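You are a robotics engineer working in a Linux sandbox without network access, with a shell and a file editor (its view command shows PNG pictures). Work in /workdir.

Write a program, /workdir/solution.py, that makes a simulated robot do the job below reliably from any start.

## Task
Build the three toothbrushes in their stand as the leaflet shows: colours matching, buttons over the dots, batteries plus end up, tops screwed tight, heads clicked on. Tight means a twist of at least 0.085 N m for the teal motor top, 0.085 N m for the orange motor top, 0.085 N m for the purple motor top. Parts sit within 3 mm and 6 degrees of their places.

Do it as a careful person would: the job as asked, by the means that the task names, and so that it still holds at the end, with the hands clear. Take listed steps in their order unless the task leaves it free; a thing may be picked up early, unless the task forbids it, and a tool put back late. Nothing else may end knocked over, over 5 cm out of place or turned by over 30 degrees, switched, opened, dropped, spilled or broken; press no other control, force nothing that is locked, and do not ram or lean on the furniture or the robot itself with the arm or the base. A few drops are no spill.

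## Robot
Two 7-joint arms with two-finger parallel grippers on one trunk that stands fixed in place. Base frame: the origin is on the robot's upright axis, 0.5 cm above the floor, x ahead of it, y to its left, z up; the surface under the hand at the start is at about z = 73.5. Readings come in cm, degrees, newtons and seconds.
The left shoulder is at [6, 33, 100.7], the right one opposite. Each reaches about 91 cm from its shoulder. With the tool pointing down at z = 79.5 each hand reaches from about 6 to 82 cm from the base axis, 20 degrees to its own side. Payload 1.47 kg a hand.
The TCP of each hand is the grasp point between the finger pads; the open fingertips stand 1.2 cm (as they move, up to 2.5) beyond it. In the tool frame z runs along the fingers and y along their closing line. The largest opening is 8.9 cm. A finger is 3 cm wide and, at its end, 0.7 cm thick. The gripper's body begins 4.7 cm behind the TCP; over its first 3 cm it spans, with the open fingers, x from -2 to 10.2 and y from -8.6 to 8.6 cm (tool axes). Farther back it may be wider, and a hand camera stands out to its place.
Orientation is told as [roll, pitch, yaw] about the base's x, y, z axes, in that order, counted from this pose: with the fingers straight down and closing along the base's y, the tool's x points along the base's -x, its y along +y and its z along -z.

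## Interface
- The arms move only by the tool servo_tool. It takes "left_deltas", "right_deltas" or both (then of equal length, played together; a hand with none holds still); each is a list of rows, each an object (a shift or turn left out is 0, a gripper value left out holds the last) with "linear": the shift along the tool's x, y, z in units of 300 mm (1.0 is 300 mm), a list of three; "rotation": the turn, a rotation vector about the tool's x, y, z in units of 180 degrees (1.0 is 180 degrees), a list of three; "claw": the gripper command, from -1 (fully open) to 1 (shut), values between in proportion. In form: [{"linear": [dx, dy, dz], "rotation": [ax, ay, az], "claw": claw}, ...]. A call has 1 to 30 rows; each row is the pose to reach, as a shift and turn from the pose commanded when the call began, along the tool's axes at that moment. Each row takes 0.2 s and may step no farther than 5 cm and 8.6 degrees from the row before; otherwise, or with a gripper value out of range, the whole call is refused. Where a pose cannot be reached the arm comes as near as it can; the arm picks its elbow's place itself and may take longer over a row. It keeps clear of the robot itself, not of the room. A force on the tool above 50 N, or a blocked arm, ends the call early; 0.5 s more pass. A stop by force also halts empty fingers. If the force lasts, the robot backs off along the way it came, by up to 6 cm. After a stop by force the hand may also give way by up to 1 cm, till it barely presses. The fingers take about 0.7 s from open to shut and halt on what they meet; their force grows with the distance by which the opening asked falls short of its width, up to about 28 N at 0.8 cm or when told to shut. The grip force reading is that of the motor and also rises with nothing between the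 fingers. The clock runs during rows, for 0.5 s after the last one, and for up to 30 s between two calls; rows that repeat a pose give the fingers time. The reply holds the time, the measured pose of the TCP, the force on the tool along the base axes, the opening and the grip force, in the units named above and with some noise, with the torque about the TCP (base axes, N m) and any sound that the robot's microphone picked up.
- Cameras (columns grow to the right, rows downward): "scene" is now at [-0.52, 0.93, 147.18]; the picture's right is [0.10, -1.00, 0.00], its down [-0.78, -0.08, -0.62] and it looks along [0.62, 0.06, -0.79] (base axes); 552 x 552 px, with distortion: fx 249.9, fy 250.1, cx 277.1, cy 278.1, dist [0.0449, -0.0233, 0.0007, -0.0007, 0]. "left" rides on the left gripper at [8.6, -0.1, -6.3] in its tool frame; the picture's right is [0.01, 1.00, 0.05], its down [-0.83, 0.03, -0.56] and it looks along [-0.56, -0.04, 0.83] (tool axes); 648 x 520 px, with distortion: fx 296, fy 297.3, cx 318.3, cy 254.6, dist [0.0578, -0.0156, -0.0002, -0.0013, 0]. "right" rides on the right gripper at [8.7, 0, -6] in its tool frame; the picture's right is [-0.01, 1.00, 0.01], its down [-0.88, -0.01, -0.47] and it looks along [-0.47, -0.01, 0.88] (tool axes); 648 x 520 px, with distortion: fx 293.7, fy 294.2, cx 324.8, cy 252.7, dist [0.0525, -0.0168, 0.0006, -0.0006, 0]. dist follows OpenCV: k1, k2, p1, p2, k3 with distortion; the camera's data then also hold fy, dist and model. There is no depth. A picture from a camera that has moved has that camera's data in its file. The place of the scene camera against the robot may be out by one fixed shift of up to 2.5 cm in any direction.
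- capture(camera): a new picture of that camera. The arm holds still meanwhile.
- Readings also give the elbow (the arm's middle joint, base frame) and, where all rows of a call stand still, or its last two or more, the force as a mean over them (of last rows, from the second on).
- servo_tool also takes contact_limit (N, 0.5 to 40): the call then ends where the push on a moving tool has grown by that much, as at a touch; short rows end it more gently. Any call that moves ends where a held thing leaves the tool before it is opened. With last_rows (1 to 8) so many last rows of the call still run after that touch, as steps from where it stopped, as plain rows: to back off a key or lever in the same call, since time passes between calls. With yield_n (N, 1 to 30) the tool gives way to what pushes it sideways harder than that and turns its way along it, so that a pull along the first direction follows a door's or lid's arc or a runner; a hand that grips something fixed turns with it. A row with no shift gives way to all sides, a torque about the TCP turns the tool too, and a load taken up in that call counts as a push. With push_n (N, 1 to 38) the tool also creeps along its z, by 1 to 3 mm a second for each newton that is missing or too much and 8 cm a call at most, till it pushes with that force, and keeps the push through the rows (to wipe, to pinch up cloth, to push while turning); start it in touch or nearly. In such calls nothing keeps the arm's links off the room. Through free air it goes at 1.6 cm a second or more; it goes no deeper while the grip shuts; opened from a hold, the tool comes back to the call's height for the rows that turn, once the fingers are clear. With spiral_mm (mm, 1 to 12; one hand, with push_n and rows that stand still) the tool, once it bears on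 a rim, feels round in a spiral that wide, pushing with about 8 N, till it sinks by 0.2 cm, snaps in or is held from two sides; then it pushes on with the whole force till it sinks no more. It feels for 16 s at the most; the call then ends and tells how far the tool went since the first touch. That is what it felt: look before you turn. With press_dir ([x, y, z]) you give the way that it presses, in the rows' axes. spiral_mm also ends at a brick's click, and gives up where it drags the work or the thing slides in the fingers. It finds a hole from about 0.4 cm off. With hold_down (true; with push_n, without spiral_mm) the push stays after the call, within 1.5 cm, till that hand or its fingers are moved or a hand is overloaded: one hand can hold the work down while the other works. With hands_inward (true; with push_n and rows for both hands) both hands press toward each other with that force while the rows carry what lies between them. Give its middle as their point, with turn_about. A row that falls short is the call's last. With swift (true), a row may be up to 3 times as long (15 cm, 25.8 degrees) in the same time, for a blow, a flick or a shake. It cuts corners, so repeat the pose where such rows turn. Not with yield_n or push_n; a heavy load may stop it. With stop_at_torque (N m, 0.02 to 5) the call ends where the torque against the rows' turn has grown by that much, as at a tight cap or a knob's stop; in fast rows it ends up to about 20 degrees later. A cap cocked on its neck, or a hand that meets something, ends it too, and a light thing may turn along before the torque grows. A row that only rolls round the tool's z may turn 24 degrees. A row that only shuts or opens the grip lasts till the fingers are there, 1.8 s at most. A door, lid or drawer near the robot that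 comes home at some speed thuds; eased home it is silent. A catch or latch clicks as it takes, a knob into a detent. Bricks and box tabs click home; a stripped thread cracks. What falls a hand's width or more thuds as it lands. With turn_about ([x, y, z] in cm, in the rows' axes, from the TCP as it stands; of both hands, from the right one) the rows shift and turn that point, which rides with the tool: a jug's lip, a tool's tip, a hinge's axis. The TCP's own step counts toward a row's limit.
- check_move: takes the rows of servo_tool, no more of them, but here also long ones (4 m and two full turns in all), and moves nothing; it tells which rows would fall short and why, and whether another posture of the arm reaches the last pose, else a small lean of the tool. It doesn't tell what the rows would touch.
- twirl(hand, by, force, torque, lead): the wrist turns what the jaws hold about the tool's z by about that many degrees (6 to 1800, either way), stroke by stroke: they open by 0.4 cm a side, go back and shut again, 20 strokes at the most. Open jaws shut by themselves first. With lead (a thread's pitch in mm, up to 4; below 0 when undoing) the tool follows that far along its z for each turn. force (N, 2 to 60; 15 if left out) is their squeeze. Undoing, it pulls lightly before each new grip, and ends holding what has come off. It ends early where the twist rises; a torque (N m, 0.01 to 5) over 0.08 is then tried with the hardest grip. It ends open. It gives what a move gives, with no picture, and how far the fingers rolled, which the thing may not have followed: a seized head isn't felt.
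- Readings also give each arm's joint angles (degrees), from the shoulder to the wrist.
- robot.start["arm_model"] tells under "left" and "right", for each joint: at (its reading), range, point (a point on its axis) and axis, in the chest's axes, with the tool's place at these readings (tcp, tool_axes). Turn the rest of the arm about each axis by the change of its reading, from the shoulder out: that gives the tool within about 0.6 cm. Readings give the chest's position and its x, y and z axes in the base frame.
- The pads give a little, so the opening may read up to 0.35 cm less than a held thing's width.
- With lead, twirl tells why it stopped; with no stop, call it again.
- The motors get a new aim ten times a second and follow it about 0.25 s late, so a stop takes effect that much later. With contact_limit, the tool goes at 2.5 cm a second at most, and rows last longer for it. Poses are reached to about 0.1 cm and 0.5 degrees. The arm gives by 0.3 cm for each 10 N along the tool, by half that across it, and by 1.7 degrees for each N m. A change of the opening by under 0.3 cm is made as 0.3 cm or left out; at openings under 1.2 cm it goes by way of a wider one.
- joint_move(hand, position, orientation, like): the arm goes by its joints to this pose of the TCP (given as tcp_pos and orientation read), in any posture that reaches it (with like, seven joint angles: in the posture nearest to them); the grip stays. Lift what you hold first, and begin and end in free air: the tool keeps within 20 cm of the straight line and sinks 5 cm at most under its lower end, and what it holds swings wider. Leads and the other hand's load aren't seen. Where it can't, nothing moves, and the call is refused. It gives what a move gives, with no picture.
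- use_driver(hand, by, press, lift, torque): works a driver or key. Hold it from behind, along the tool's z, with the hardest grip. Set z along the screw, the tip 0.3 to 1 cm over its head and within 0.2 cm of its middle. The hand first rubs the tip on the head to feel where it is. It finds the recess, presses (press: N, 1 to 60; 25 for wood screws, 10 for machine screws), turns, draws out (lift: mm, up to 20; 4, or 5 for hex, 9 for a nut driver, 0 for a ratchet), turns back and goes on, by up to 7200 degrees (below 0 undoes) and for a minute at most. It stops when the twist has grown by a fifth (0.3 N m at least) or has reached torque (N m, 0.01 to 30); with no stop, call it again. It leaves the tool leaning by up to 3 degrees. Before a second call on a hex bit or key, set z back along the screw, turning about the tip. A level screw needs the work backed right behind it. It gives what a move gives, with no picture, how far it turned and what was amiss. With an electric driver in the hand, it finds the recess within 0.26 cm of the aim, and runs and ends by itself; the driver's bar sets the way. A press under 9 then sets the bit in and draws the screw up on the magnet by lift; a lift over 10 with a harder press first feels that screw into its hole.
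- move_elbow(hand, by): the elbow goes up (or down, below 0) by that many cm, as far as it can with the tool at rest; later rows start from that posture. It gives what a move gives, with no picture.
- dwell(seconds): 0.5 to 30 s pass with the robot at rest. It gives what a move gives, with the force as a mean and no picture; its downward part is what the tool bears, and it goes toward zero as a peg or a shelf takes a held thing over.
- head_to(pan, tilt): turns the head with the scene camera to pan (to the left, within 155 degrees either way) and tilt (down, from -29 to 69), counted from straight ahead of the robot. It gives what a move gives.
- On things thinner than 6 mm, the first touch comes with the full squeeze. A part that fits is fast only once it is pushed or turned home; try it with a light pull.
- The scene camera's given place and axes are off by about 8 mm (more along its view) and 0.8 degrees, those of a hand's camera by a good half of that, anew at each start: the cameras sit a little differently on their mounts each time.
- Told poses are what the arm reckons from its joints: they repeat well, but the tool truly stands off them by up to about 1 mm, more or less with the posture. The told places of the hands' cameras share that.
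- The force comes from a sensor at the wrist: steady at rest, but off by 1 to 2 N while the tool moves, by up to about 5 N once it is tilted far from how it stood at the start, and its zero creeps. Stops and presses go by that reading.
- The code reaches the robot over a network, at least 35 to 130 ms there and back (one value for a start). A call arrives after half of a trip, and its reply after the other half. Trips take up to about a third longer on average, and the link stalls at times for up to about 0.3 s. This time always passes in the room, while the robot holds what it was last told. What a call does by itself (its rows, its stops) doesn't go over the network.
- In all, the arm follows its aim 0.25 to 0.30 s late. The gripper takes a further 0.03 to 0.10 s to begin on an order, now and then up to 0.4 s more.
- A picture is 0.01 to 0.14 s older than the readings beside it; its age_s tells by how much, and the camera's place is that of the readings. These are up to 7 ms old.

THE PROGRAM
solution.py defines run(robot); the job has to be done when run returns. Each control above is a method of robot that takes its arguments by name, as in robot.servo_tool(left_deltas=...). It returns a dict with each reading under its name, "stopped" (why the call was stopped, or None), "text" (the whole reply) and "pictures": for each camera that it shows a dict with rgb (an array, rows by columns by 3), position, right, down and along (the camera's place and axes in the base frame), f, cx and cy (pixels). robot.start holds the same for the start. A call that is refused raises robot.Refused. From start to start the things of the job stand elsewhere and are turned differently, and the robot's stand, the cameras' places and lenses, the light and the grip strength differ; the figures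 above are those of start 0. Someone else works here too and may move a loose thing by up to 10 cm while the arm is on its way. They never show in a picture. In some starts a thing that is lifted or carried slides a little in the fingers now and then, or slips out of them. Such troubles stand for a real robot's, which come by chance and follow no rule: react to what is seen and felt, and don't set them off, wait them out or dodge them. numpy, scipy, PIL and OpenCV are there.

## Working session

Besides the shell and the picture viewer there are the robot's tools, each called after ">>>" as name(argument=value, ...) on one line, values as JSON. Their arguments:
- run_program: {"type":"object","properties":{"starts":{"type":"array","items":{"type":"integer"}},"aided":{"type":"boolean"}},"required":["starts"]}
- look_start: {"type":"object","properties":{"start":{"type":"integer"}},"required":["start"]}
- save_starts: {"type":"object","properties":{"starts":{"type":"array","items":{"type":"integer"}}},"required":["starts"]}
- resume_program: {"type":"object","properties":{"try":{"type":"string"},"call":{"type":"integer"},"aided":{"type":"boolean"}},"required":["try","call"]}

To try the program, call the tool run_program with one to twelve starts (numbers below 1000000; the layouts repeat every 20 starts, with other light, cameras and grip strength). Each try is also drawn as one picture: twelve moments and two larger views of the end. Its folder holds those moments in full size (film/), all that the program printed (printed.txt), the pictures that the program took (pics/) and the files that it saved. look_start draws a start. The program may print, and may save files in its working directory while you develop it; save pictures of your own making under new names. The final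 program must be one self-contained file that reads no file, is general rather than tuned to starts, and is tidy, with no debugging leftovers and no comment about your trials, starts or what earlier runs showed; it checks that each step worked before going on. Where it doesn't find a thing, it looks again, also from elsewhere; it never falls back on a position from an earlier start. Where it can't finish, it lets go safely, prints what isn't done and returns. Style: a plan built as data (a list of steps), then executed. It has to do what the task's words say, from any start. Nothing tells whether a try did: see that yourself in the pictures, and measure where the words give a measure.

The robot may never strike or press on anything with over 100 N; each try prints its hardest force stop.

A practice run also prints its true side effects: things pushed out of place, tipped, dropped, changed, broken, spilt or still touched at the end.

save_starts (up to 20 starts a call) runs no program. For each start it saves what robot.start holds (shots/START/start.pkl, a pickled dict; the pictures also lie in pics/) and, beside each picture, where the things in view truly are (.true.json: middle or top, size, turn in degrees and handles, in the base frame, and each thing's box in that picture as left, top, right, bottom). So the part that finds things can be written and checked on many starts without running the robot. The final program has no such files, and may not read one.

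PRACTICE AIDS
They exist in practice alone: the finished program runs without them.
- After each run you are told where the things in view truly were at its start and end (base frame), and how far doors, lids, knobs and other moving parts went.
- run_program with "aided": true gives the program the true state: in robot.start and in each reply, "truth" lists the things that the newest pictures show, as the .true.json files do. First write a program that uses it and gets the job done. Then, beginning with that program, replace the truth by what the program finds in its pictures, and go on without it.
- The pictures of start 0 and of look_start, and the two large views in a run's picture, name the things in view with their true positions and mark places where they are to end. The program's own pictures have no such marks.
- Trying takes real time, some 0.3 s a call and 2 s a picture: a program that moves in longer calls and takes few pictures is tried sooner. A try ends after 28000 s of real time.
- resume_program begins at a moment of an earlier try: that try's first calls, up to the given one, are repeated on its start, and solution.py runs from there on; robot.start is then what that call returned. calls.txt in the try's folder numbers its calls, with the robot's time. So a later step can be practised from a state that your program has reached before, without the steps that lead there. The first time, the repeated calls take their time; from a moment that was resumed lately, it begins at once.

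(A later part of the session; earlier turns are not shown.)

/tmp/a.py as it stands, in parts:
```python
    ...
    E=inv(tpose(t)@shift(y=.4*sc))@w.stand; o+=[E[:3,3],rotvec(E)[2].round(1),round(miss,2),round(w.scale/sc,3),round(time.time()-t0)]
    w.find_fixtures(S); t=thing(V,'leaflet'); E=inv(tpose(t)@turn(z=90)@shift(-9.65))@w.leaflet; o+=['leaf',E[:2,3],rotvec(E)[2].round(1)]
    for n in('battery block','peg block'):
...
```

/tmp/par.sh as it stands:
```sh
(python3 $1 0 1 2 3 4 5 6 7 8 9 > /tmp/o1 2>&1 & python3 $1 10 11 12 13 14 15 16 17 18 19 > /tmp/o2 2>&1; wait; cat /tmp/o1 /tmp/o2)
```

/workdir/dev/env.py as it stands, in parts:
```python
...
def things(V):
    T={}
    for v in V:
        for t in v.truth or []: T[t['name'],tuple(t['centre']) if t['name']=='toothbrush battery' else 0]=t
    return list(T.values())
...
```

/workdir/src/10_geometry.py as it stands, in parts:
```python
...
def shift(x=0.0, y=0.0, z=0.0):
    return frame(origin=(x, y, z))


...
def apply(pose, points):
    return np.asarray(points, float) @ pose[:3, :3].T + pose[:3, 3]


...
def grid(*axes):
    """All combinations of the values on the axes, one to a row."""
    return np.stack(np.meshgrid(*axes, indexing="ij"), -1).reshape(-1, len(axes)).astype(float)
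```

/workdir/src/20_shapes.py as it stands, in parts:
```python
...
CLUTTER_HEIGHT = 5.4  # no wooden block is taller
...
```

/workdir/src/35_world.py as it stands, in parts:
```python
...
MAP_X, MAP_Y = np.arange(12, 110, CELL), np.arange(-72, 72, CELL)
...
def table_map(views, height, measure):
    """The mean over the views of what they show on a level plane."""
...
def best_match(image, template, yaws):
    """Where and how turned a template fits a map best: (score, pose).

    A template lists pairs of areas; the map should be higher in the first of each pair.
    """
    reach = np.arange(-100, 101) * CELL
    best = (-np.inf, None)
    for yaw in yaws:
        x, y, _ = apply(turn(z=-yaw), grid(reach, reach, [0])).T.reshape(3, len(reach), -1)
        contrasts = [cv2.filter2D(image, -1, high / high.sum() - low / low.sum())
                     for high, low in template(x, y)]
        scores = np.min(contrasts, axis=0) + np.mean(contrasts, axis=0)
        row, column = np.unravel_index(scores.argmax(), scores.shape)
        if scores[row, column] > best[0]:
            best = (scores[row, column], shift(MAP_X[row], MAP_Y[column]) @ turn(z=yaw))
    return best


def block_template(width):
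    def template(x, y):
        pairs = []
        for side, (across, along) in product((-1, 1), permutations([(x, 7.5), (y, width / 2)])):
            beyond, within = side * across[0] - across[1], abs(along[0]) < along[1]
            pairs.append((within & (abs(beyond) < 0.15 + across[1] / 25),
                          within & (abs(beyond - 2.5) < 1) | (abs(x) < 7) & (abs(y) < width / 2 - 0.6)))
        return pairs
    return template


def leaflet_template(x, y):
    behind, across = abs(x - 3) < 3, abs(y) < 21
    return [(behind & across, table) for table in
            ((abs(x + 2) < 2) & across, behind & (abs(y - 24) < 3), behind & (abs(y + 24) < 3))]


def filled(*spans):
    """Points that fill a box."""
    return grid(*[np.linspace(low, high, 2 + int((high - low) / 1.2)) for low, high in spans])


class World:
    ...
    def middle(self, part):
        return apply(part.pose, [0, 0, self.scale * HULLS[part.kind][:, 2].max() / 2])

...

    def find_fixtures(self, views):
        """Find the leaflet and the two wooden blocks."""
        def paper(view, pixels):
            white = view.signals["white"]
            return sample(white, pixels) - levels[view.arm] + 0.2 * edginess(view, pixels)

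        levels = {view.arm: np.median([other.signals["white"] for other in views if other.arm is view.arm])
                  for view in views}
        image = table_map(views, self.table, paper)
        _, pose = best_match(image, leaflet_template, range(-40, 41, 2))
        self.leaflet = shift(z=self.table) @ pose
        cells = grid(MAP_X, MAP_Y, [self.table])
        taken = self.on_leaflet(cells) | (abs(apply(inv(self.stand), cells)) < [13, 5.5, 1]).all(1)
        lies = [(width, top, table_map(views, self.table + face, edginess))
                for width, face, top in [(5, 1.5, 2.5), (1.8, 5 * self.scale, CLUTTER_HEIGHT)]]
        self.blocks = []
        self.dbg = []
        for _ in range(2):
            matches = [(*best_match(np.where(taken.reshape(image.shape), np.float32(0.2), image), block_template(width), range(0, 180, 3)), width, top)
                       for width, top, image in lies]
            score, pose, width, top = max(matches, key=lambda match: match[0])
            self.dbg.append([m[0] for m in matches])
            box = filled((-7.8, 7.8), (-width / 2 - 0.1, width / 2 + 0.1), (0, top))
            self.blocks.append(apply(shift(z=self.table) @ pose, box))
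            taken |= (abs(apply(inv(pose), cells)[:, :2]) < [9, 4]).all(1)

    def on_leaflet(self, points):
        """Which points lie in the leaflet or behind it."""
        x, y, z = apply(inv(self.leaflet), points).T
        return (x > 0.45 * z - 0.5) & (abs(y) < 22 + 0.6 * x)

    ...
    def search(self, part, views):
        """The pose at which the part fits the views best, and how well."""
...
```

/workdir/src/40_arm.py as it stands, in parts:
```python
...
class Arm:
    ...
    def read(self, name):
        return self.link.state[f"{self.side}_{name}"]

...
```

View /workdir/pics/m.png

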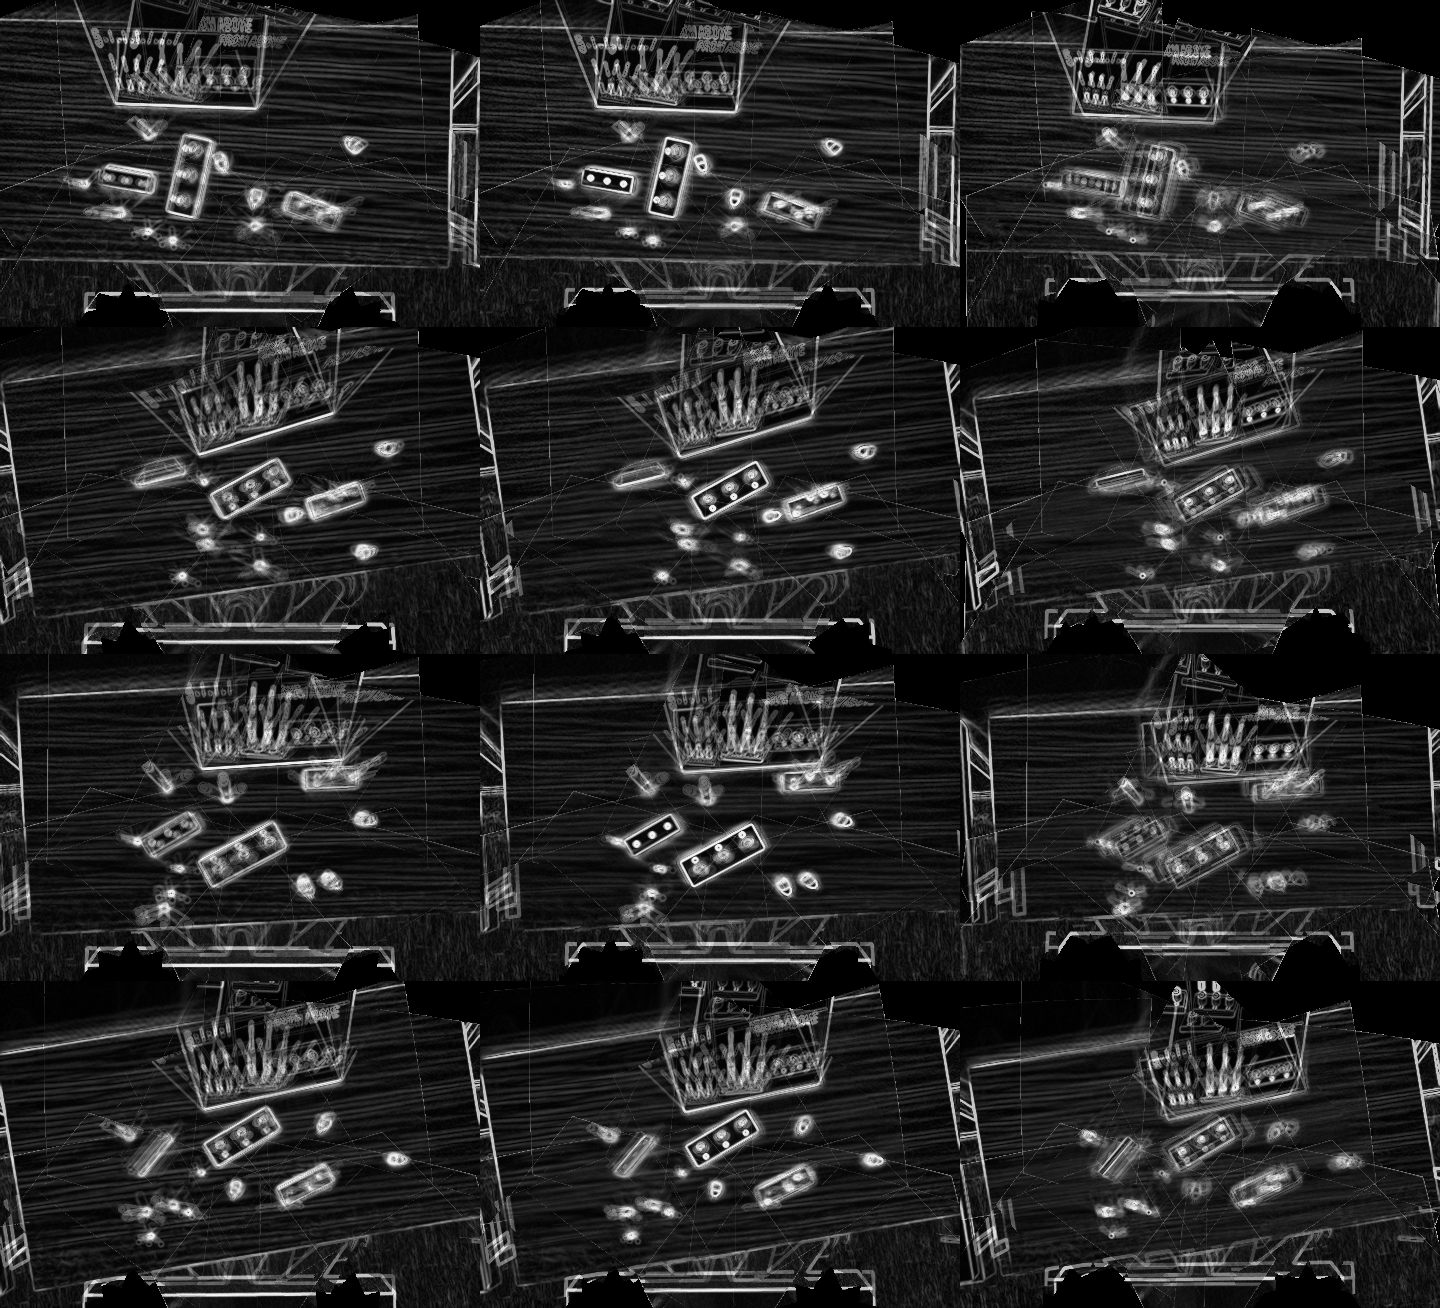

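```bash
cd /workdir; python3 - <<'E'
p='src/35_world.py'; s=open(p).read()
a=s.index('def block_template'); b=s.index('def leaflet_template')
s=s[:a]+'''def block_template(x, y):
    inside, around = (abs(x) < 7.8) & (abs(y) < 2.8), (abs(x) < 10) & (abs(y) < 5)
    return [(inside & half, around & ~inside) for half in (x > 3, x < -3, y > 0, y < 0)]


'''+s[b:]
s=s.replace('''            ((abs(x + 2) < 2) & across, behind & (abs(y - 24) < 3), behind & (abs(y + 24) < 3))]''','''            ((abs(x + 2) < 2) & across, behind & (abs(abs(y) - 24) < 3))]''')
s=s.replace("np.min(contrasts, axis=0) + np.mean(contrasts, axis=0)","np.min(contrasts, axis=0) + np.sum(contrasts, axis=0)")
s=s.replace('''    def find_fixtures(self, views):
        """Find the leaflet and the two wooden blocks."""''','''    def find_leaflet(self, views):''')
a=s.index('        cells = grid(MAP_X, MAP_Y, [self.table])'); b=s.index('    def on_leaflet')
s=s[:a]+'''
    def find_blocks(self, views):
        """Find the two wooden blocks; one without a sharp low rim may stand on its side."""
        image, raised = (table_map(views, self.table + height, edginess) for height in (0, 1.5))
        cells = grid(MAP_X, MAP_Y, [self.table])
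        known = self.on_leaflet(cells) | (cells[:, 0] < 24) | (abs(cells[:, 1]) > 56)
        known |= (abs(apply(inv(self.stand), cells)) < [13, 5.5, 1]).all(1)
        for part in self.parts.values():
            if part.pose is not None and part.kind != "head":
                known |= norm((cells - self.middle(part))[:, :2], axis=1) < 2.5
        self.blocks = []
        self.dbg = []
        for _ in range(2):
            image[known.reshape(image.shape)] = 0.1
            score, pose = best_match(image, block_template, range(0, 180, 4))
            outside = (abs(apply(inv(pose), cells)[:, :2]) - [7.5, 2.5]).max(1)
            rim = max(raised.ravel()[abs(outside - grown) < 0.2].mean() for grown in (-0.2, 0, 0.2))
            self.dbg += [score, rim]
            box = filled((-7.8, 7.8), (-2.6, 2.6), (0, 2.5 if rim > 0.5 else CLUTTER_HEIGHT))
            self.blocks.append(apply(shift(z=self.table) @ pose, box))
            known |= outside < 1.5

'''+s[b:]
open(p,'w').write(s)
s=open('/tmp/a.py').read()
s=s.replace("w.find_fixtures(S);","""w.find_leaflet(S); o2=[]
    for p in w.parts.values():
        t1=time.time(); score,p.pose=w.search(p,S)
        if p.pose is None: o2.append((str(p),'none')); continue
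        e=min(norm(w.middle(p)-t['centre']) for t in things(V) if t['name'].endswith(p.kind) and (p.kind=='battery' or p.colour in t['name']))
        o2.append(f'{p.kind[:3]} {score:.2f} {e:.1f} n{w.dbg}'+' !!!'*int(e>.6))
    print(s,*o2,sep=' | ')
    w.find_blocks(S);""")
open('/tmp/a.py','w').write(s)
E
export OMP_NUM_THREADS=1; bash /tmp/par.sh /tmp/a.py | sed 's/stand.*leaf//'
```

```text
0 | han 0.82 0.0 n197 | han 0.85 0.0 n246 | han 0.77 0.1 n194 | bat 0.89 0.2 n96 | bat 0.86 0.2 n93 | bat 0.78 0.2 n92 | top 0.92 0.2 n170 | top 0.96 0.1 n197 | top 0.97 0.1 n170 | hea 0.96 0.3 n456 | hea 0.58 1.1 n420 !!! | hea 0.96 0.2 n336
0  [-0.16  0.21] 0.0 [ 11.1 -49.7] False [1.2 0.7] False [1.4  0.46 0.97 0.33] 11
1 | han 0.79 0.1 n181 | han 0.88 0.2 n486 | han 0.81 0.2 n183 | bat 0.40 10.5 n180 !!! | bat 0.87 0.2 n165 | bat 0.76 0.2 n163 | top 0.97 0.2 n157 | top 0.88 0.2 n418 | top 0.97 0.2 n157 | hea 0.89 0.4 n240 | hea 0.79 0.3 n1068 | hea 0.91 0.3 n300
1  [ 0.35 -0.12] 0.0 [ 1.8 -0.9] False [2.  0.4] False [1.21 0.47 1.1  0.4 ] 13
2 | han 0.81 0.1 n181 | han 0.90 0.1 n249 | han 0.90 0.1 n231 | bat 0.86 0.0 n184 | bat 0.34 5.8 n182 !!! | bat 0.68 0.1 n154 | top 0.96 0.2 n158 | top 0.95 0.1 n245 | top 0.96 0.2 n195 | hea 0.93 0.2 n240 | hea 0.93 0.2 n564 | hea 0.96 0.2 n348
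2  [0.04 0.87] -1.0 [ -6.8 -47. ] True [ 0.9 -0.1] True [1.46 0.61 0.95 0.21] 12
3 | han 0.90 0.2 n255 | han 0.82 0.2 n1693 | han 0.94 0.2 n168 | bat 0.90 0.2 n207 | bat 0.88 0.1 n204 | bat 0.77 0.1 n189 | top 0.95 0.2 n209 | top 0.96 0.1 n1650 | top 0.96 0.2 n144 | hea 0.88 0.3 n348 | hea 0.94 0.3 n3468 | hea 0.97 0.3 n264
3  [0.14 0.17] 0.0 [ 0.  -0.2] True [1.2 0.9] True [1.25 0.55 1.07 0.6 ] 24
4 | han 0.89 0.1 n209 | han 0.98 0.1 n615 | han 0.95 0.1 n195 | bat 0.92 0.1 n122 | bat 0.89 0.2 n107 | bat 0.85 0.1 n105 | top 0.98 0.2 n182 | top 0.97 0.1 n574 | top 0.97 0.1 n168 | hea 0.98 0.3 n396 | hea 0.95 0.3 n1224 | hea 0.94 0.3 n348
4  [ 0.04 -0.  ] 0.0 [ -6.8 -51.1] True [1.  1.5] True [1.03 0.57 0.82 0.29] 16
5 | han 0.89 0.1 n172 | han 0.95 0.1 n283 | han 0.86 0.0 n219 | bat 0.44 46.7 n168 !!! | bat 0.92 0.1 n155 | bat 0.86 0.2 n153 | top 0.97 0.2 n156 | top 0.96 0.2 n261 | top 0.98 0.1 n195 | hea 0.94 0.3 n336 | hea 0.94 0.3 n456 | hea 0.90 0.3 n360
5  [-0.15  0.3 ] 0.0 [ 2.3 -0.5] False [ 2.3 -0. ] False [1.35 0.49 0.94 0.39] 12
6 | han 0.87 0.1 n182 | han 0.77 0.1 n1838 | han 0.85 0.1 n247 | bat 0.96 0.0 n206 | bat 0.86 0.1 n191 | bat 0.39 15.4 n175 !!! | top 0.98 0.1 n132 | top 0.96 0.1 n1829 | top 0.98 0.1 n197 | hea 0.98 0.2 n324 | hea 0.89 0.3 n3876 | hea 0.92 0.2 n468
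6  [0.04 0.17] -1.0 [1.8 0.1] False [-1.1  0.7] True [1.28 0.52 1.22 0.45] 27
7 | han 0.69 0.1 n180 | han 0.91 0.1 n464 | han 0.89 0.1 n196 | bat 0.85 0.1 n139 | bat 0.87 0.1 n136 | bat 0.76 0.1 n134 | top 0.93 0.1 n145 | top 0.93 0.1 n381 | top 0.95 0.1 n147 | hea 0.62 1.1 n288 !!! | hea 0.93 0.3 n1032 | hea 0.57 1.1 n372 !!!
7  [ 0.01 -1.18] 0.0 [ 0.5 -1.9] False [-0.3 -0. ] True [1.25 0.66 1.01 0.42] 14
8 | han 0.74 0.1 n208 | han 0.92 0.0 n300 | han 0.82 0.1 n210 | bat 0.89 0.1 n179 | bat 0.87 0.1 n177 | bat 0.34 12.6 n162 !!! | top 0.98 0.1 n158 | top 0.94 0.2 n236 | top 0.95 0.1 n174 | hea 0.95 0.2 n360 | hea 0.93 0.2 n552 | hea 0.92 0.2 n372
8  [-0.13  0.17] 1.0 [-0.4 -0.2] True [0.4 3. ] True [1.43 0.54 1.24 0.46] 13
9 | han 0.91 0.1 n156 | han 0.82 0.0 n1582 | han 0.96 0.1 n172 | bat 0.94 0.0 n137 | bat 0.94 0.1 n136 | bat 0.49 0.1 n119 | top 0.95 0.1 n156 | top 0.96 0.1 n1561 | top 0.98 0.1 n181 | hea 0.96 0.2 n324 | hea 0.91 0.3 n2916 | hea 0.97 0.3 n408
9  [ 0.16 -0.25] 1.0 [-1.7  0.6] False [0.9 0.5] True [1.39 0.55 0.8  0.39] 23
10 | han 0.87 0.1 n182 | han 0.88 0.1 n384 | han 0.89 0.1 n159 | bat 0.95 0.1 n152 | bat 0.90 0.1 n150 | bat 0.90 0.1 n135 | top 0.97 0.1 n169 | top 0.93 0.0 n328 | top 0.95 0.1 n130 | hea 0.97 0.2 n348 | hea 0.94 0.1 n852 | hea 0.60 1.2 n372 !!!
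10  [ 0.11 -0.24] 0.0 [ 0.4 -1.1] False [1.9 1.1] True [1.27 0.51 0.95 0.4 ] 12
11 | han 0.90 0.2 n169 | han 0.92 0.1 n461 | han 0.84 0.2 n233 | bat 0.92 0.2 n122 | bat 0.90 0.1 n107 | bat 0.89 0.1 n105 | top 0.96 0.1 n145 | top 0.92 0.1 n415 | top 0.97 0.1 n196 | hea 0.95 0.2 n348 | hea 0.50 1.2 n1044 !!! | hea 0.98 0.2 n312
11  [-0.09  0.22] 0.0 [-0.9 -0.8] False [ 0.9 -0.8] False [1.22 0.48 0.97 0.3 ] 13
12 | han 0.82 0.0 n196 | han 0.77 0.1 n2955 | han 0.90 0.1 n196 | bat 0.94 0.1 n219 | bat 0.94 0.1 n204 | bat 0.42 24.4 n189 !!! | top 0.96 0.1 n183 | top 0.94 0.0 n2960 | top 0.98 0.1 n158 | hea 0.95 0.2 n396 | hea 0.98 0.3 n5784 | hea 0.49 1.2 n444 !!!
12  [0.15 0.2 ] 0.0 [ 0.6 -0.8] True [ 2.5 -0. ] False [1.49 0.42 0.98 0.42] 37
13 | han 0.77 0.1 n145 | han 0.90 0.1 n339 | han 0.89 0.1 n147 | bat 0.87 0.1 n149 | bat 0.85 0.0 n147 | bat 0.77 0.0 n145 | top 0.98 0.2 n156 | top 0.97 0.2 n300 | top 0.98 0.1 n106 | hea 0.94 0.5 n348 | hea 0.89 0.3 n708 | hea 0.95 0.3 n420
13  [0.08 0.77] 0.0 [-13.5 -43.3] False [1.3 2.1] True [1.16 0.53 0.9  0.31] 13
14 | han 0.77 0.1 n144 | han 0.82 0.1 n472 | han 0.75 0.1 n170 | bat 0.70 0.1 n202 | bat 0.70 0.1 n186 | bat 0.66 0.1 n184 | top 0.97 0.1 n96 | top 0.92 0.2 n417 | top 0.96 0.1 n156 | hea 0.90 0.4 n300 | hea 0.72 0.3 n900 | hea 0.90 0.3 n348
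14  [0.11 0.07] -1.0 [ 0.2 -0.6] False [0.5 1.5] True [1.13 0.59 0.79 0.49] 14
15 | han 0.73 0.1 n132 | han 0.89 0.1 n1647 | han 0.87 0.0 n171 | bat 0.86 0.1 n94 | bat 0.80 0.1 n93 | bat 0.76 0.1 n78 | top 0.96 0.1 n118 | top 0.92 0.1 n1626 | top 0.95 0.1 n118 | hea 0.90 0.3 n288 | hea 0.73 0.2 n3180 | hea 0.96 0.2 n384
15  [-0.08 -0.37] 1.0 [2.1 0.7] False [0.9 1. ] True [1.41 0.5  1.24 0.37] 23
16 | han 0.84 0.1 n194 | han 0.92 0.1 n285 | han 0.71 0.1 n158 | bat 0.94 0.1 n136 | bat 0.85 0.0 n121 | bat 0.72 0.1 n106 | top 0.81 0.5 n171 | top 0.70 0.2 n247 | top 0.80 0.3 n131 | hea 0.62 1.1 n348 !!! | hea 0.67 0.4 n432 | hea 0.59 0.3 n300
16  [0.18 0.17] 0.0 [ 0.1 -0. ] True [0.5 2.2] True [1.31 0.46 0.98 0.54] 12
17 | han 0.87 0.1 n184 | han 0.90 0.1 n301 | han 0.83 0.1 n155 | bat 0.93 0.1 n206 | bat 0.91 0.1 n191 | bat 0.44 16.7 n163 !!! | top 0.96 0.1 n157 | top 0.85 0.2 n261 | top 0.95 0.1 n119 | hea 0.96 0.2 n360 | hea 0.95 0.3 n528 | hea 0.95 0.2 n300
17  [-0.05  0.14] -2.0 [-0.1 -0.6] False [ 2.8 -2. ] False [1.01 0.44 0.98 0.42] 12
18 | han 0.86 0.0 n158 | han 0.96 0.1 n1461 | han 0.85 0.1 n179 | bat 0.92 0.1 n193 | bat 0.39 31.9 n190 !!! | bat 0.39 31.9 n190 !!! | top 0.35 2.5 n121 !!! | top 0.96 0.0 n1393 | top 0.97 0.1 n169 | hea 0.97 0.2 n372 | hea 0.96 0.2 n2772 | hea 0.97 0.2 n240
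18  [-0.17 -0.09] 0.0 [2.3 0.8] False [ 0.  -2.1] True [1.27 0.53 1.05 0.4 ] 24
19 | han 0.90 0.1 n170 | han 0.93 0.1 n446 | han 0.92 0.2 n207 | bat 0.86 0.1 n137 | bat 0.82 0.1 n135 | bat 0.73 0.2 n131 | top 0.97 0.2 n145 | top 0.97 0.1 n416 | top 0.96 0.1 n170 | hea 0.96 0.3 n372 | hea 0.91 0.4 n912 | hea 0.53 1.2 n360 !!!
19  [-0.06 -0.06] 0.0 [-10.9 -46.2] True [-0.4 -0.3] True [1.47 0.59 0.7  0.3 ] 13
```

```bash
cd /workdir && ls -la . src dev && cat src/00_head.py src/10_geometry.py src/20_shapes.py
```

```text
.:
total 68
drwxr-xr-x  9 agent agent  4096 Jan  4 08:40 .
drwxr-xr-x 22 root  root   4096 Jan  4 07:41 ..
drwxr-xr-x  2 agent agent  4096 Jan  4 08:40 data
drwxr-xr-x  2 agent agent  4096 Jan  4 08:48 dev
drwxr-xr-x  2 agent agent  4096 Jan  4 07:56 pics
drwxr-xr-x 35 agent agent  4096 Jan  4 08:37 runs
drwxr-xr-x 28 agent agent  4096 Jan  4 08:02 shots
-rw-r--r--  1 agent agent 20668 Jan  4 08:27 solution.py
drwxr-xr-x  2 agent agent  4096 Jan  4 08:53 src
drwxr-xr-x  3 agent agent  4096 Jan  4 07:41 start0
-rw-r--r--  1 agent agent   620 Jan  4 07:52 tab.py
-rw-r--r--  1 agent agent  1180 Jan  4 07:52 tab2.py

dev:
total 56
drwxr-xr-x 2 agent agent 4096 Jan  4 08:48 .
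drwxr-xr-x 9 agent agent 4096 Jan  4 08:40 ..
-rw-r--r-- 1 agent agent  701 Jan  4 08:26 cal0.pkl
-rw-r--r-- 1 agent agent 2204 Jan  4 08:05 cal0.py
-rw-r--r-- 1 agent agent 2712 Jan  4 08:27 collect.py
-rw-r--r-- 1 agent agent 3263 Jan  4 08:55 env.py
-rw-r--r-- 1 agent agent 1003 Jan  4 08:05 geo0.py
-rw-r--r-- 1 agent agent 1496 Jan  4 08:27 harness.py
-rw-r--r-- 1 agent agent 4493 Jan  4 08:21 lib0.py
-rw-r--r-- 1 agent agent  966 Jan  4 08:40 load.py
-rw-r--r-- 1 agent agent  860 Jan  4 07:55 mos.py
-rw-r--r-- 1 agent agent 3316 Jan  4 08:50 shapefit.py
-rw-r--r-- 1 agent agent  252 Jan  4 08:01 truth.py

src:
total 60
drwxr-xr-x 2 agent agent  4096 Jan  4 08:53 .
drwxr-xr-x 9 agent agent  4096 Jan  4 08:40 ..
-rw-r--r-- 1 agent agent   768 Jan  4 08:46 00_head.py
-rw-r--r-- 1 agent agent  1275 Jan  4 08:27 10_geometry.py
-rw-r--r-- 1 agent agent  2047 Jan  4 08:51 20_shapes.py
-rw-r--r-- 1 agent agent  8730 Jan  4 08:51 30_vision.py
-rw-r--r-- 1 agent agent 11465 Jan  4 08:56 35_world.py
-rw-r--r-- 1 agent agent 12796 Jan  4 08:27 40_arm.py
"""Build three toothbrushes in their stand: handles, batteries, motor tops, brush heads.

The hand cameras survey the table and are calibrated on the stand's three dots. Each part is
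located by fitting its shape to close views, carried to its place and checked there. A part that
lies on its side, or that one hand cannot take all the way, is set down in between.
"""
from dataclasses import dataclass, replace
from functools import cached_property
from itertools import combinations, pairwise, permutations, product

import cv2
import numpy as np
from numpy.linalg import inv, norm
from scipy.optimize import least_squares
from scipy.spatial.transform import Rotation


class Setback(Exception):
    """A step did not work out as it should; it may be tried again."""


# ------------------------------------------------------------------ geometry
# Lengths are in cm, angles in degrees, poses are 4 x 4 matrices in the base frame.

DOWN = np.diag([-1.0, 1.0, -1.0, 1.0])  # the tool at roll = pitch = yaw = 0


def frame(rotation=np.eye(3), origin=(0, 0, 0)):
    pose = np.eye(4)
    pose[:3, :3], pose[:3, 3] = rotation, origin
    return pose


def shift(x=0.0, y=0.0, z=0.0):
    return frame(origin=(x, y, z))


def turn(x=0.0, y=0.0, z=0.0):
    """The turn by this rotation vector."""
    return frame(Rotation.from_rotvec([x, y, z], degrees=True).as_matrix())


def turned_about(point, angle, pose):
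    """The pose, swung about the vertical through a point."""
    return shift(*point) @ turn(z=angle) @ inv(shift(*point)) @ pose


def apply(pose, points):
    return np.asarray(points, float) @ pose[:3, :3].T + pose[:3, 3]


def rotvec(pose):
    return Rotation.from_matrix(pose[:3, :3]).as_rotvec(degrees=True)


def heading(vector):
    return np.degrees(np.arctan2(vector[1], vector[0]))


def wrap(angle):
    return (angle + 180) % 360 - 180


def grid(*axes):
    """All combinations of the values on the axes, one to a row."""
    return np.stack(np.meshgrid(*axes, indexing="ij"), -1).reshape(-1, len(axes)).astype(float)


# -------------------------------------------------------------------- shapes
# The set's measures at scale 1. A part's frame lies in the middle of its foot, with z along
# its axis and -y to its front (button, bristles); the stand's lies under its middle socket.

COLOURS = ("teal", "orange", "purple")
PAINTS = (*COLOURS, "green")
PLATE, COLLAR, SOCKET_PITCH, DOT_OFFSET = 1.6, 3.6, 7.5, 2.8
CLUTTER_HEIGHT = 5.4  # no wooden block is taller


def lathe(*rings):
    """The points of rings round the z axis, each (height, radius) or (height, x, y radius)."""
    angles = np.arange(32) * np.pi / 16
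    return np.vstack([np.c_[ring[1] * np.cos(angles), ring[-1] * np.sin(angles), [ring[0]] * 32]
                      for ring in rings])


# Each kind of part as convex pieces: (finish, points). "paint" is the part's own colour.
SHAPES = {
    "handle": [("paint", lathe((0, 1.13, 0.86), (3.4, 1.23, 1.17))),
               ("paint", lathe((3.4, 1.22), (6.6, 1.22))),
               ("white", lathe((6.6, 0.98), (7.36, 0.98))),
               ("white", apply(shift(z=5.15) @ turn(x=90), lathe((1.2, 0.48), (1.28, 0.48))))],
    "battery": [("black", lathe((0, 0.7), (3.3, 0.7))),
                ("paint", lathe((3.3, 0.68), (4.7, 0.68))),
                ("white", lathe((4.7, 0.68), (4.87, 0.68)))],
    "top": [("paint", lathe((0, 1.12), (0.3, 1.3), (2.2, 1.27))),
            ("white", lathe((2.2, 1.27), (3.3, 1.1), (4.1, 0.7))),
            ("white", lathe((4.1, 0.15), (5.5, 0.15)))],
    "head": [("paint", lathe((0, 0.58), (1.0, 0.59), (3.3, 0.34))),
             ("paint", lathe((3.3, 0.34), (4.8, 0.27))),
             ("paint", np.vstack([grid((-0.5, 0.5), (-0.07, 0.14), (4.84, 6.76)),
                                  grid((-0.39, 0.39), (-0.18, 0.25), (4.84, 6.76)),
                                  grid((-0.39, 0.39), (-0.07, 0.14), (4.73, 6.87))])),
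             ("white", grid((-0.41, 0.41), (-1.1, -0.18), (4.86, 6.65)))],
}
HULLS = {kind: np.vstack([points for _, points in pieces]) for kind, pieces in SHAPES.items()}
```

```bash
cd /workdir && cat src/30_vision.py
```

```text
# -------------------------------------------------------------------- vision

class View:
    """A picture by a hand's camera, freed of the lens's distortion."""

    def __init__(self, picture, arm):
        self.arm, self.tool, self.gap = arm, arm.pose, arm.gap
        axes = [picture[name] for name in ("right", "down", "along")]
        self.told = frame(np.transpose(axes), picture["position"])
        self.focal = np.array([picture["f"], picture.get("fy", picture["f"])])
        self.centre = np.array([picture["cx"], picture["cy"]])
        lens = np.vstack([np.c_[np.diag(self.focal), self.centre], [0, 0, 1]])
        dist = np.array(picture.get("dist", [0] * 5), float)
        self.rgb = cv2.undistort(np.maximum(np.uint8(picture["rgb"]), 1), lens, dist)

    @property
    def camera(self):
        return self.told @ self.arm.mount

    @property
    def place(self):
        return self.camera[:3, 3]

    def project(self, points):
        camera = self.camera
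        local = (points - camera[:3, 3]) @ camera[:3, :3]
        slopes = local[..., :2] / np.maximum(local[..., 2:], 0.5)
        return slopes * self.focal + self.centre

    def on_level(self, pixels, height):
        """The points at this height that the pixels show."""
        slopes = (np.atleast_2d(pixels) - self.centre) / self.focal
        rays = np.c_[slopes, np.ones(len(slopes))] @ self.camera[:3, :3].T
        return self.place + rays * (height - self.place[2]) / np.minimum(rays[:, 2:], -0.01)

    @cached_property
    def signals(self):
        """For each finish a map that is high where the picture shows it."""
        red, green, blue = cv2.split(cv2.GaussianBlur(np.float32(self.rgb), (0, 0), 0.7))
        value = np.maximum(np.maximum(red, green), blue)
        light = np.minimum(value + 40, 200)
        return {"teal": (np.minimum(green, blue) - red) / light,
                "orange": (red - np.maximum(green, blue)) / light,
                "purple": (blue - green - np.maximum(green - red, 0)) / light,
                "green": (green - red - 2 * np.maximum(blue - red, 0)) / light,
                "white": (blue - (red + green) / 2) / light + value / 1000,
                "black": -value / 400}

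    @cached_property
    def open_area(self):
        """A mask of the pixels that show the room, not the gripper."""
        mask = np.uint8(self.rgb.any(2))
        for low, high in hand_boxes(self.gap)[:-3]:
            corners = self.project(apply(self.tool, grid(*zip(low, high))))
            cv2.fillConvexPoly(mask, cv2.convexHull(np.int32(corners)), 0)
        return cv2.erode(mask, np.ones((7, 7)), borderValue=0)

    def shows(self, points):
        return sample(self.open_area, self.project(np.atleast_2d(points))) > 0

    def blobs(self, colour, level):
        """The outlines of the patches that have more of a colour than this level."""
        mask = np.uint8(self.signals[colour] > level)
        outlines, _ = cv2.findContours(mask, cv2.RETR_LIST, cv2.CHAIN_APPROX_NONE)
        return [line[:, 0] for line in outlines if cv2.contourArea(line, oriented=True) < -12]


def sample(image, pixels):
    pixels = np.float32(pixels)
    values = cv2.remap(image, pixels.reshape(len(pixels), -1, 2), None, cv2.INTER_LINEAR)
    return values.reshape(pixels.shape[:-1] + image.shape[2:])


def patch(points):
    """The middle and the area of a level outline."""
    moments = cv2.moments(np.float32(points[:, :2]))
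    area = moments["m00"] + 1e-9
    return np.array([moments["m10"] / area, moments["m01"] / area, points[0, 2]]), area


def visible_edges(view, pieces):
    """Points along the edges that a thing shows, with normals and the signal that falls there."""
    pieces = sorted(pieces, key=lambda piece: norm(piece[1].mean(0) - view.place))
    sides, points, normals, owners = [], [], [], []
    for index, (_, corners) in enumerate(pieces):
        pixels = view.project(corners)
        ring = cv2.convexHull(np.float32(pixels), returnPoints=False)[:, 0]
        ring = np.append(ring, ring[0])
        steps = np.diff(pixels[ring], axis=0)
        lengths = norm(steps, axis=1) + 1e-9
        outward = steps[:, ::-1] * [1, -1] / lengths[:, None]
        sides.append((outward, (outward * pixels[ring[:-1]]).sum(1)))
        run = np.append(0, np.cumsum(lengths))
        marks = np.arange(0, run[-1], max(2.5, run[-1] / 200))
        points.append(np.transpose([np.interp(marks, run, axis) for axis in corners[ring].T]))
        normals.append(outward[np.searchsorted(run, marks, "right") - 1])
        owners += [index] * len(marks)
    points, normals = np.vstack(points), np.vstack(normals)
    finishes = np.array([finish for finish, _ in pieces] + ["room"])

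    def finish_at(pixels):
        covers = [(pixels @ outward.T < offsets).all(1) for outward, offsets in sides]
        return finishes[np.argmax(covers + [np.ones(len(pixels))], axis=0)]

    pixels = view.project(points)
    own, inner, outer = finishes[owners], finish_at(pixels - 1.5 * normals), finish_at(pixels + 1.5 * normals)
    on_paint = np.isin(outer, PAINTS)
    signal = np.where(on_paint, outer, own)
    keep = (inner == own) & (outer != own) & (own != "any") & (outer != "any") & view.shows(points)
    return points[keep], (normals * np.where(on_paint, -1, 1)[:, None])[keep], signal[keep]


def find_edges(view, pieces, reach):
    """Match a thing's edges to the picture's, up to so many pixels away.

    Gives the points, their normals, how far the picture's edges lie off, and how clear they are.
    """
    points, normals, signal = visible_edges(view, pieces)
    steps = np.arange(-reach - 1.25, reach + 1.3, 0.25)
    lines = view.project(points)[:, None] + normals[:, None] * steps[:, None]
    profiles = np.zeros(lines.shape[:2])
    for name in set(signal):
        profiles[signal == name] = sample(view.signals[name], lines[signal == name])
    falls, steps = profiles[:, :-10] - profiles[:, 10:], steps[5:-5]
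    best = (falls * (1 - 0.3 * (steps / max(reach, 6)) ** 2)).argmax(1)
    clarity = np.clip(falls[np.arange(len(best)), best] / 0.07 - 0.25, 0, 1)
    return points, normals, steps[best], clarity * (abs(steps[best]) < reach), signal


def placed(pieces, pose):
    return [(finish, apply(pose, points)) for finish, points in pieces]


def support(pieces, pose, views, reach=2):
    """The share of a thing's edges that the views bear out, were it at this pose."""
    found = [find_edges(view, placed(pieces, pose), reach) for view in views]
    clarity, signal = (np.concatenate([edges[k] for edges in found]) for k in (3, 4))
    weights = np.where(signal == "white", 0.4, 1)
    return clarity @ weights / (weights.sum() + 4)


def fit(pieces, pose, views, slack, reaches=(10, 6, 3, 2, 2), axes=np.eye(3)):
    """Move a thing till its edges lie on those in the views.

    The slack tells how far it may be off along and about each of the axes.
    """
    def moved(change):
        base, change = frame(axes, pose[:3, 3]), change * slack
        return base @ shift(*change[:3]) @ turn(*change[3:]) @ inv(base) @ pose

    change = np.zeros(7)  # the last entry is how far paint seems to bleed over its edges
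    for reach in reaches:
        now = moved(change[:6])
        nudges = [moved(change[:6] + 0.01 * unit) @ inv(now) for unit in np.eye(6)]
        rows = []
        for view in views:
            points, normals, offsets, clarity, signal = find_edges(view, placed(pieces, now), reach)
            slopes = [100 * ((view.project(apply(nudge, points)) - view.project(points)) * normals).sum(1)
                      for nudge in nudges]
            weights = clarity * np.where(np.isin(signal, PAINTS), 1, 0.3)
            rows.append(np.transpose([*slopes, 0.3 * np.isin(signal, PAINTS), offsets, weights]))
        rows = np.vstack(rows)
        slopes, wanted = rows[:, :7], rows[:, 7] + rows[:, :6] @ change[:6]
        for spread in np.array([1, 0.6, 0.4, 0.3]) * reach:
            weighted = slopes.T * rows[:, 8] / (1 + ((wanted - slopes @ change) / spread) ** 2) / 3
            change = np.linalg.solve(weighted @ slopes + np.eye(7), weighted @ wanted)
    return moved(change[:6])


def round_marks(views, height, unround):
    """The dot-like patches in the views, taken to lie at this height: (view, colour, middle)."""
    marks = []
    for view, colour, level in product(views, COLOURS, (0.12, 0.2, 0.28)):
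        for outline in view.blobs(colour, level):
            rim = view.on_level(outline, height)
            middle, _ = patch(rim)
            radii = norm(rim - middle, axis=1)
            if 0.45 < radii.mean() < 1 and radii.std() < unround * radii.mean():
                marks.append((view, colour, middle))
    return marks
```

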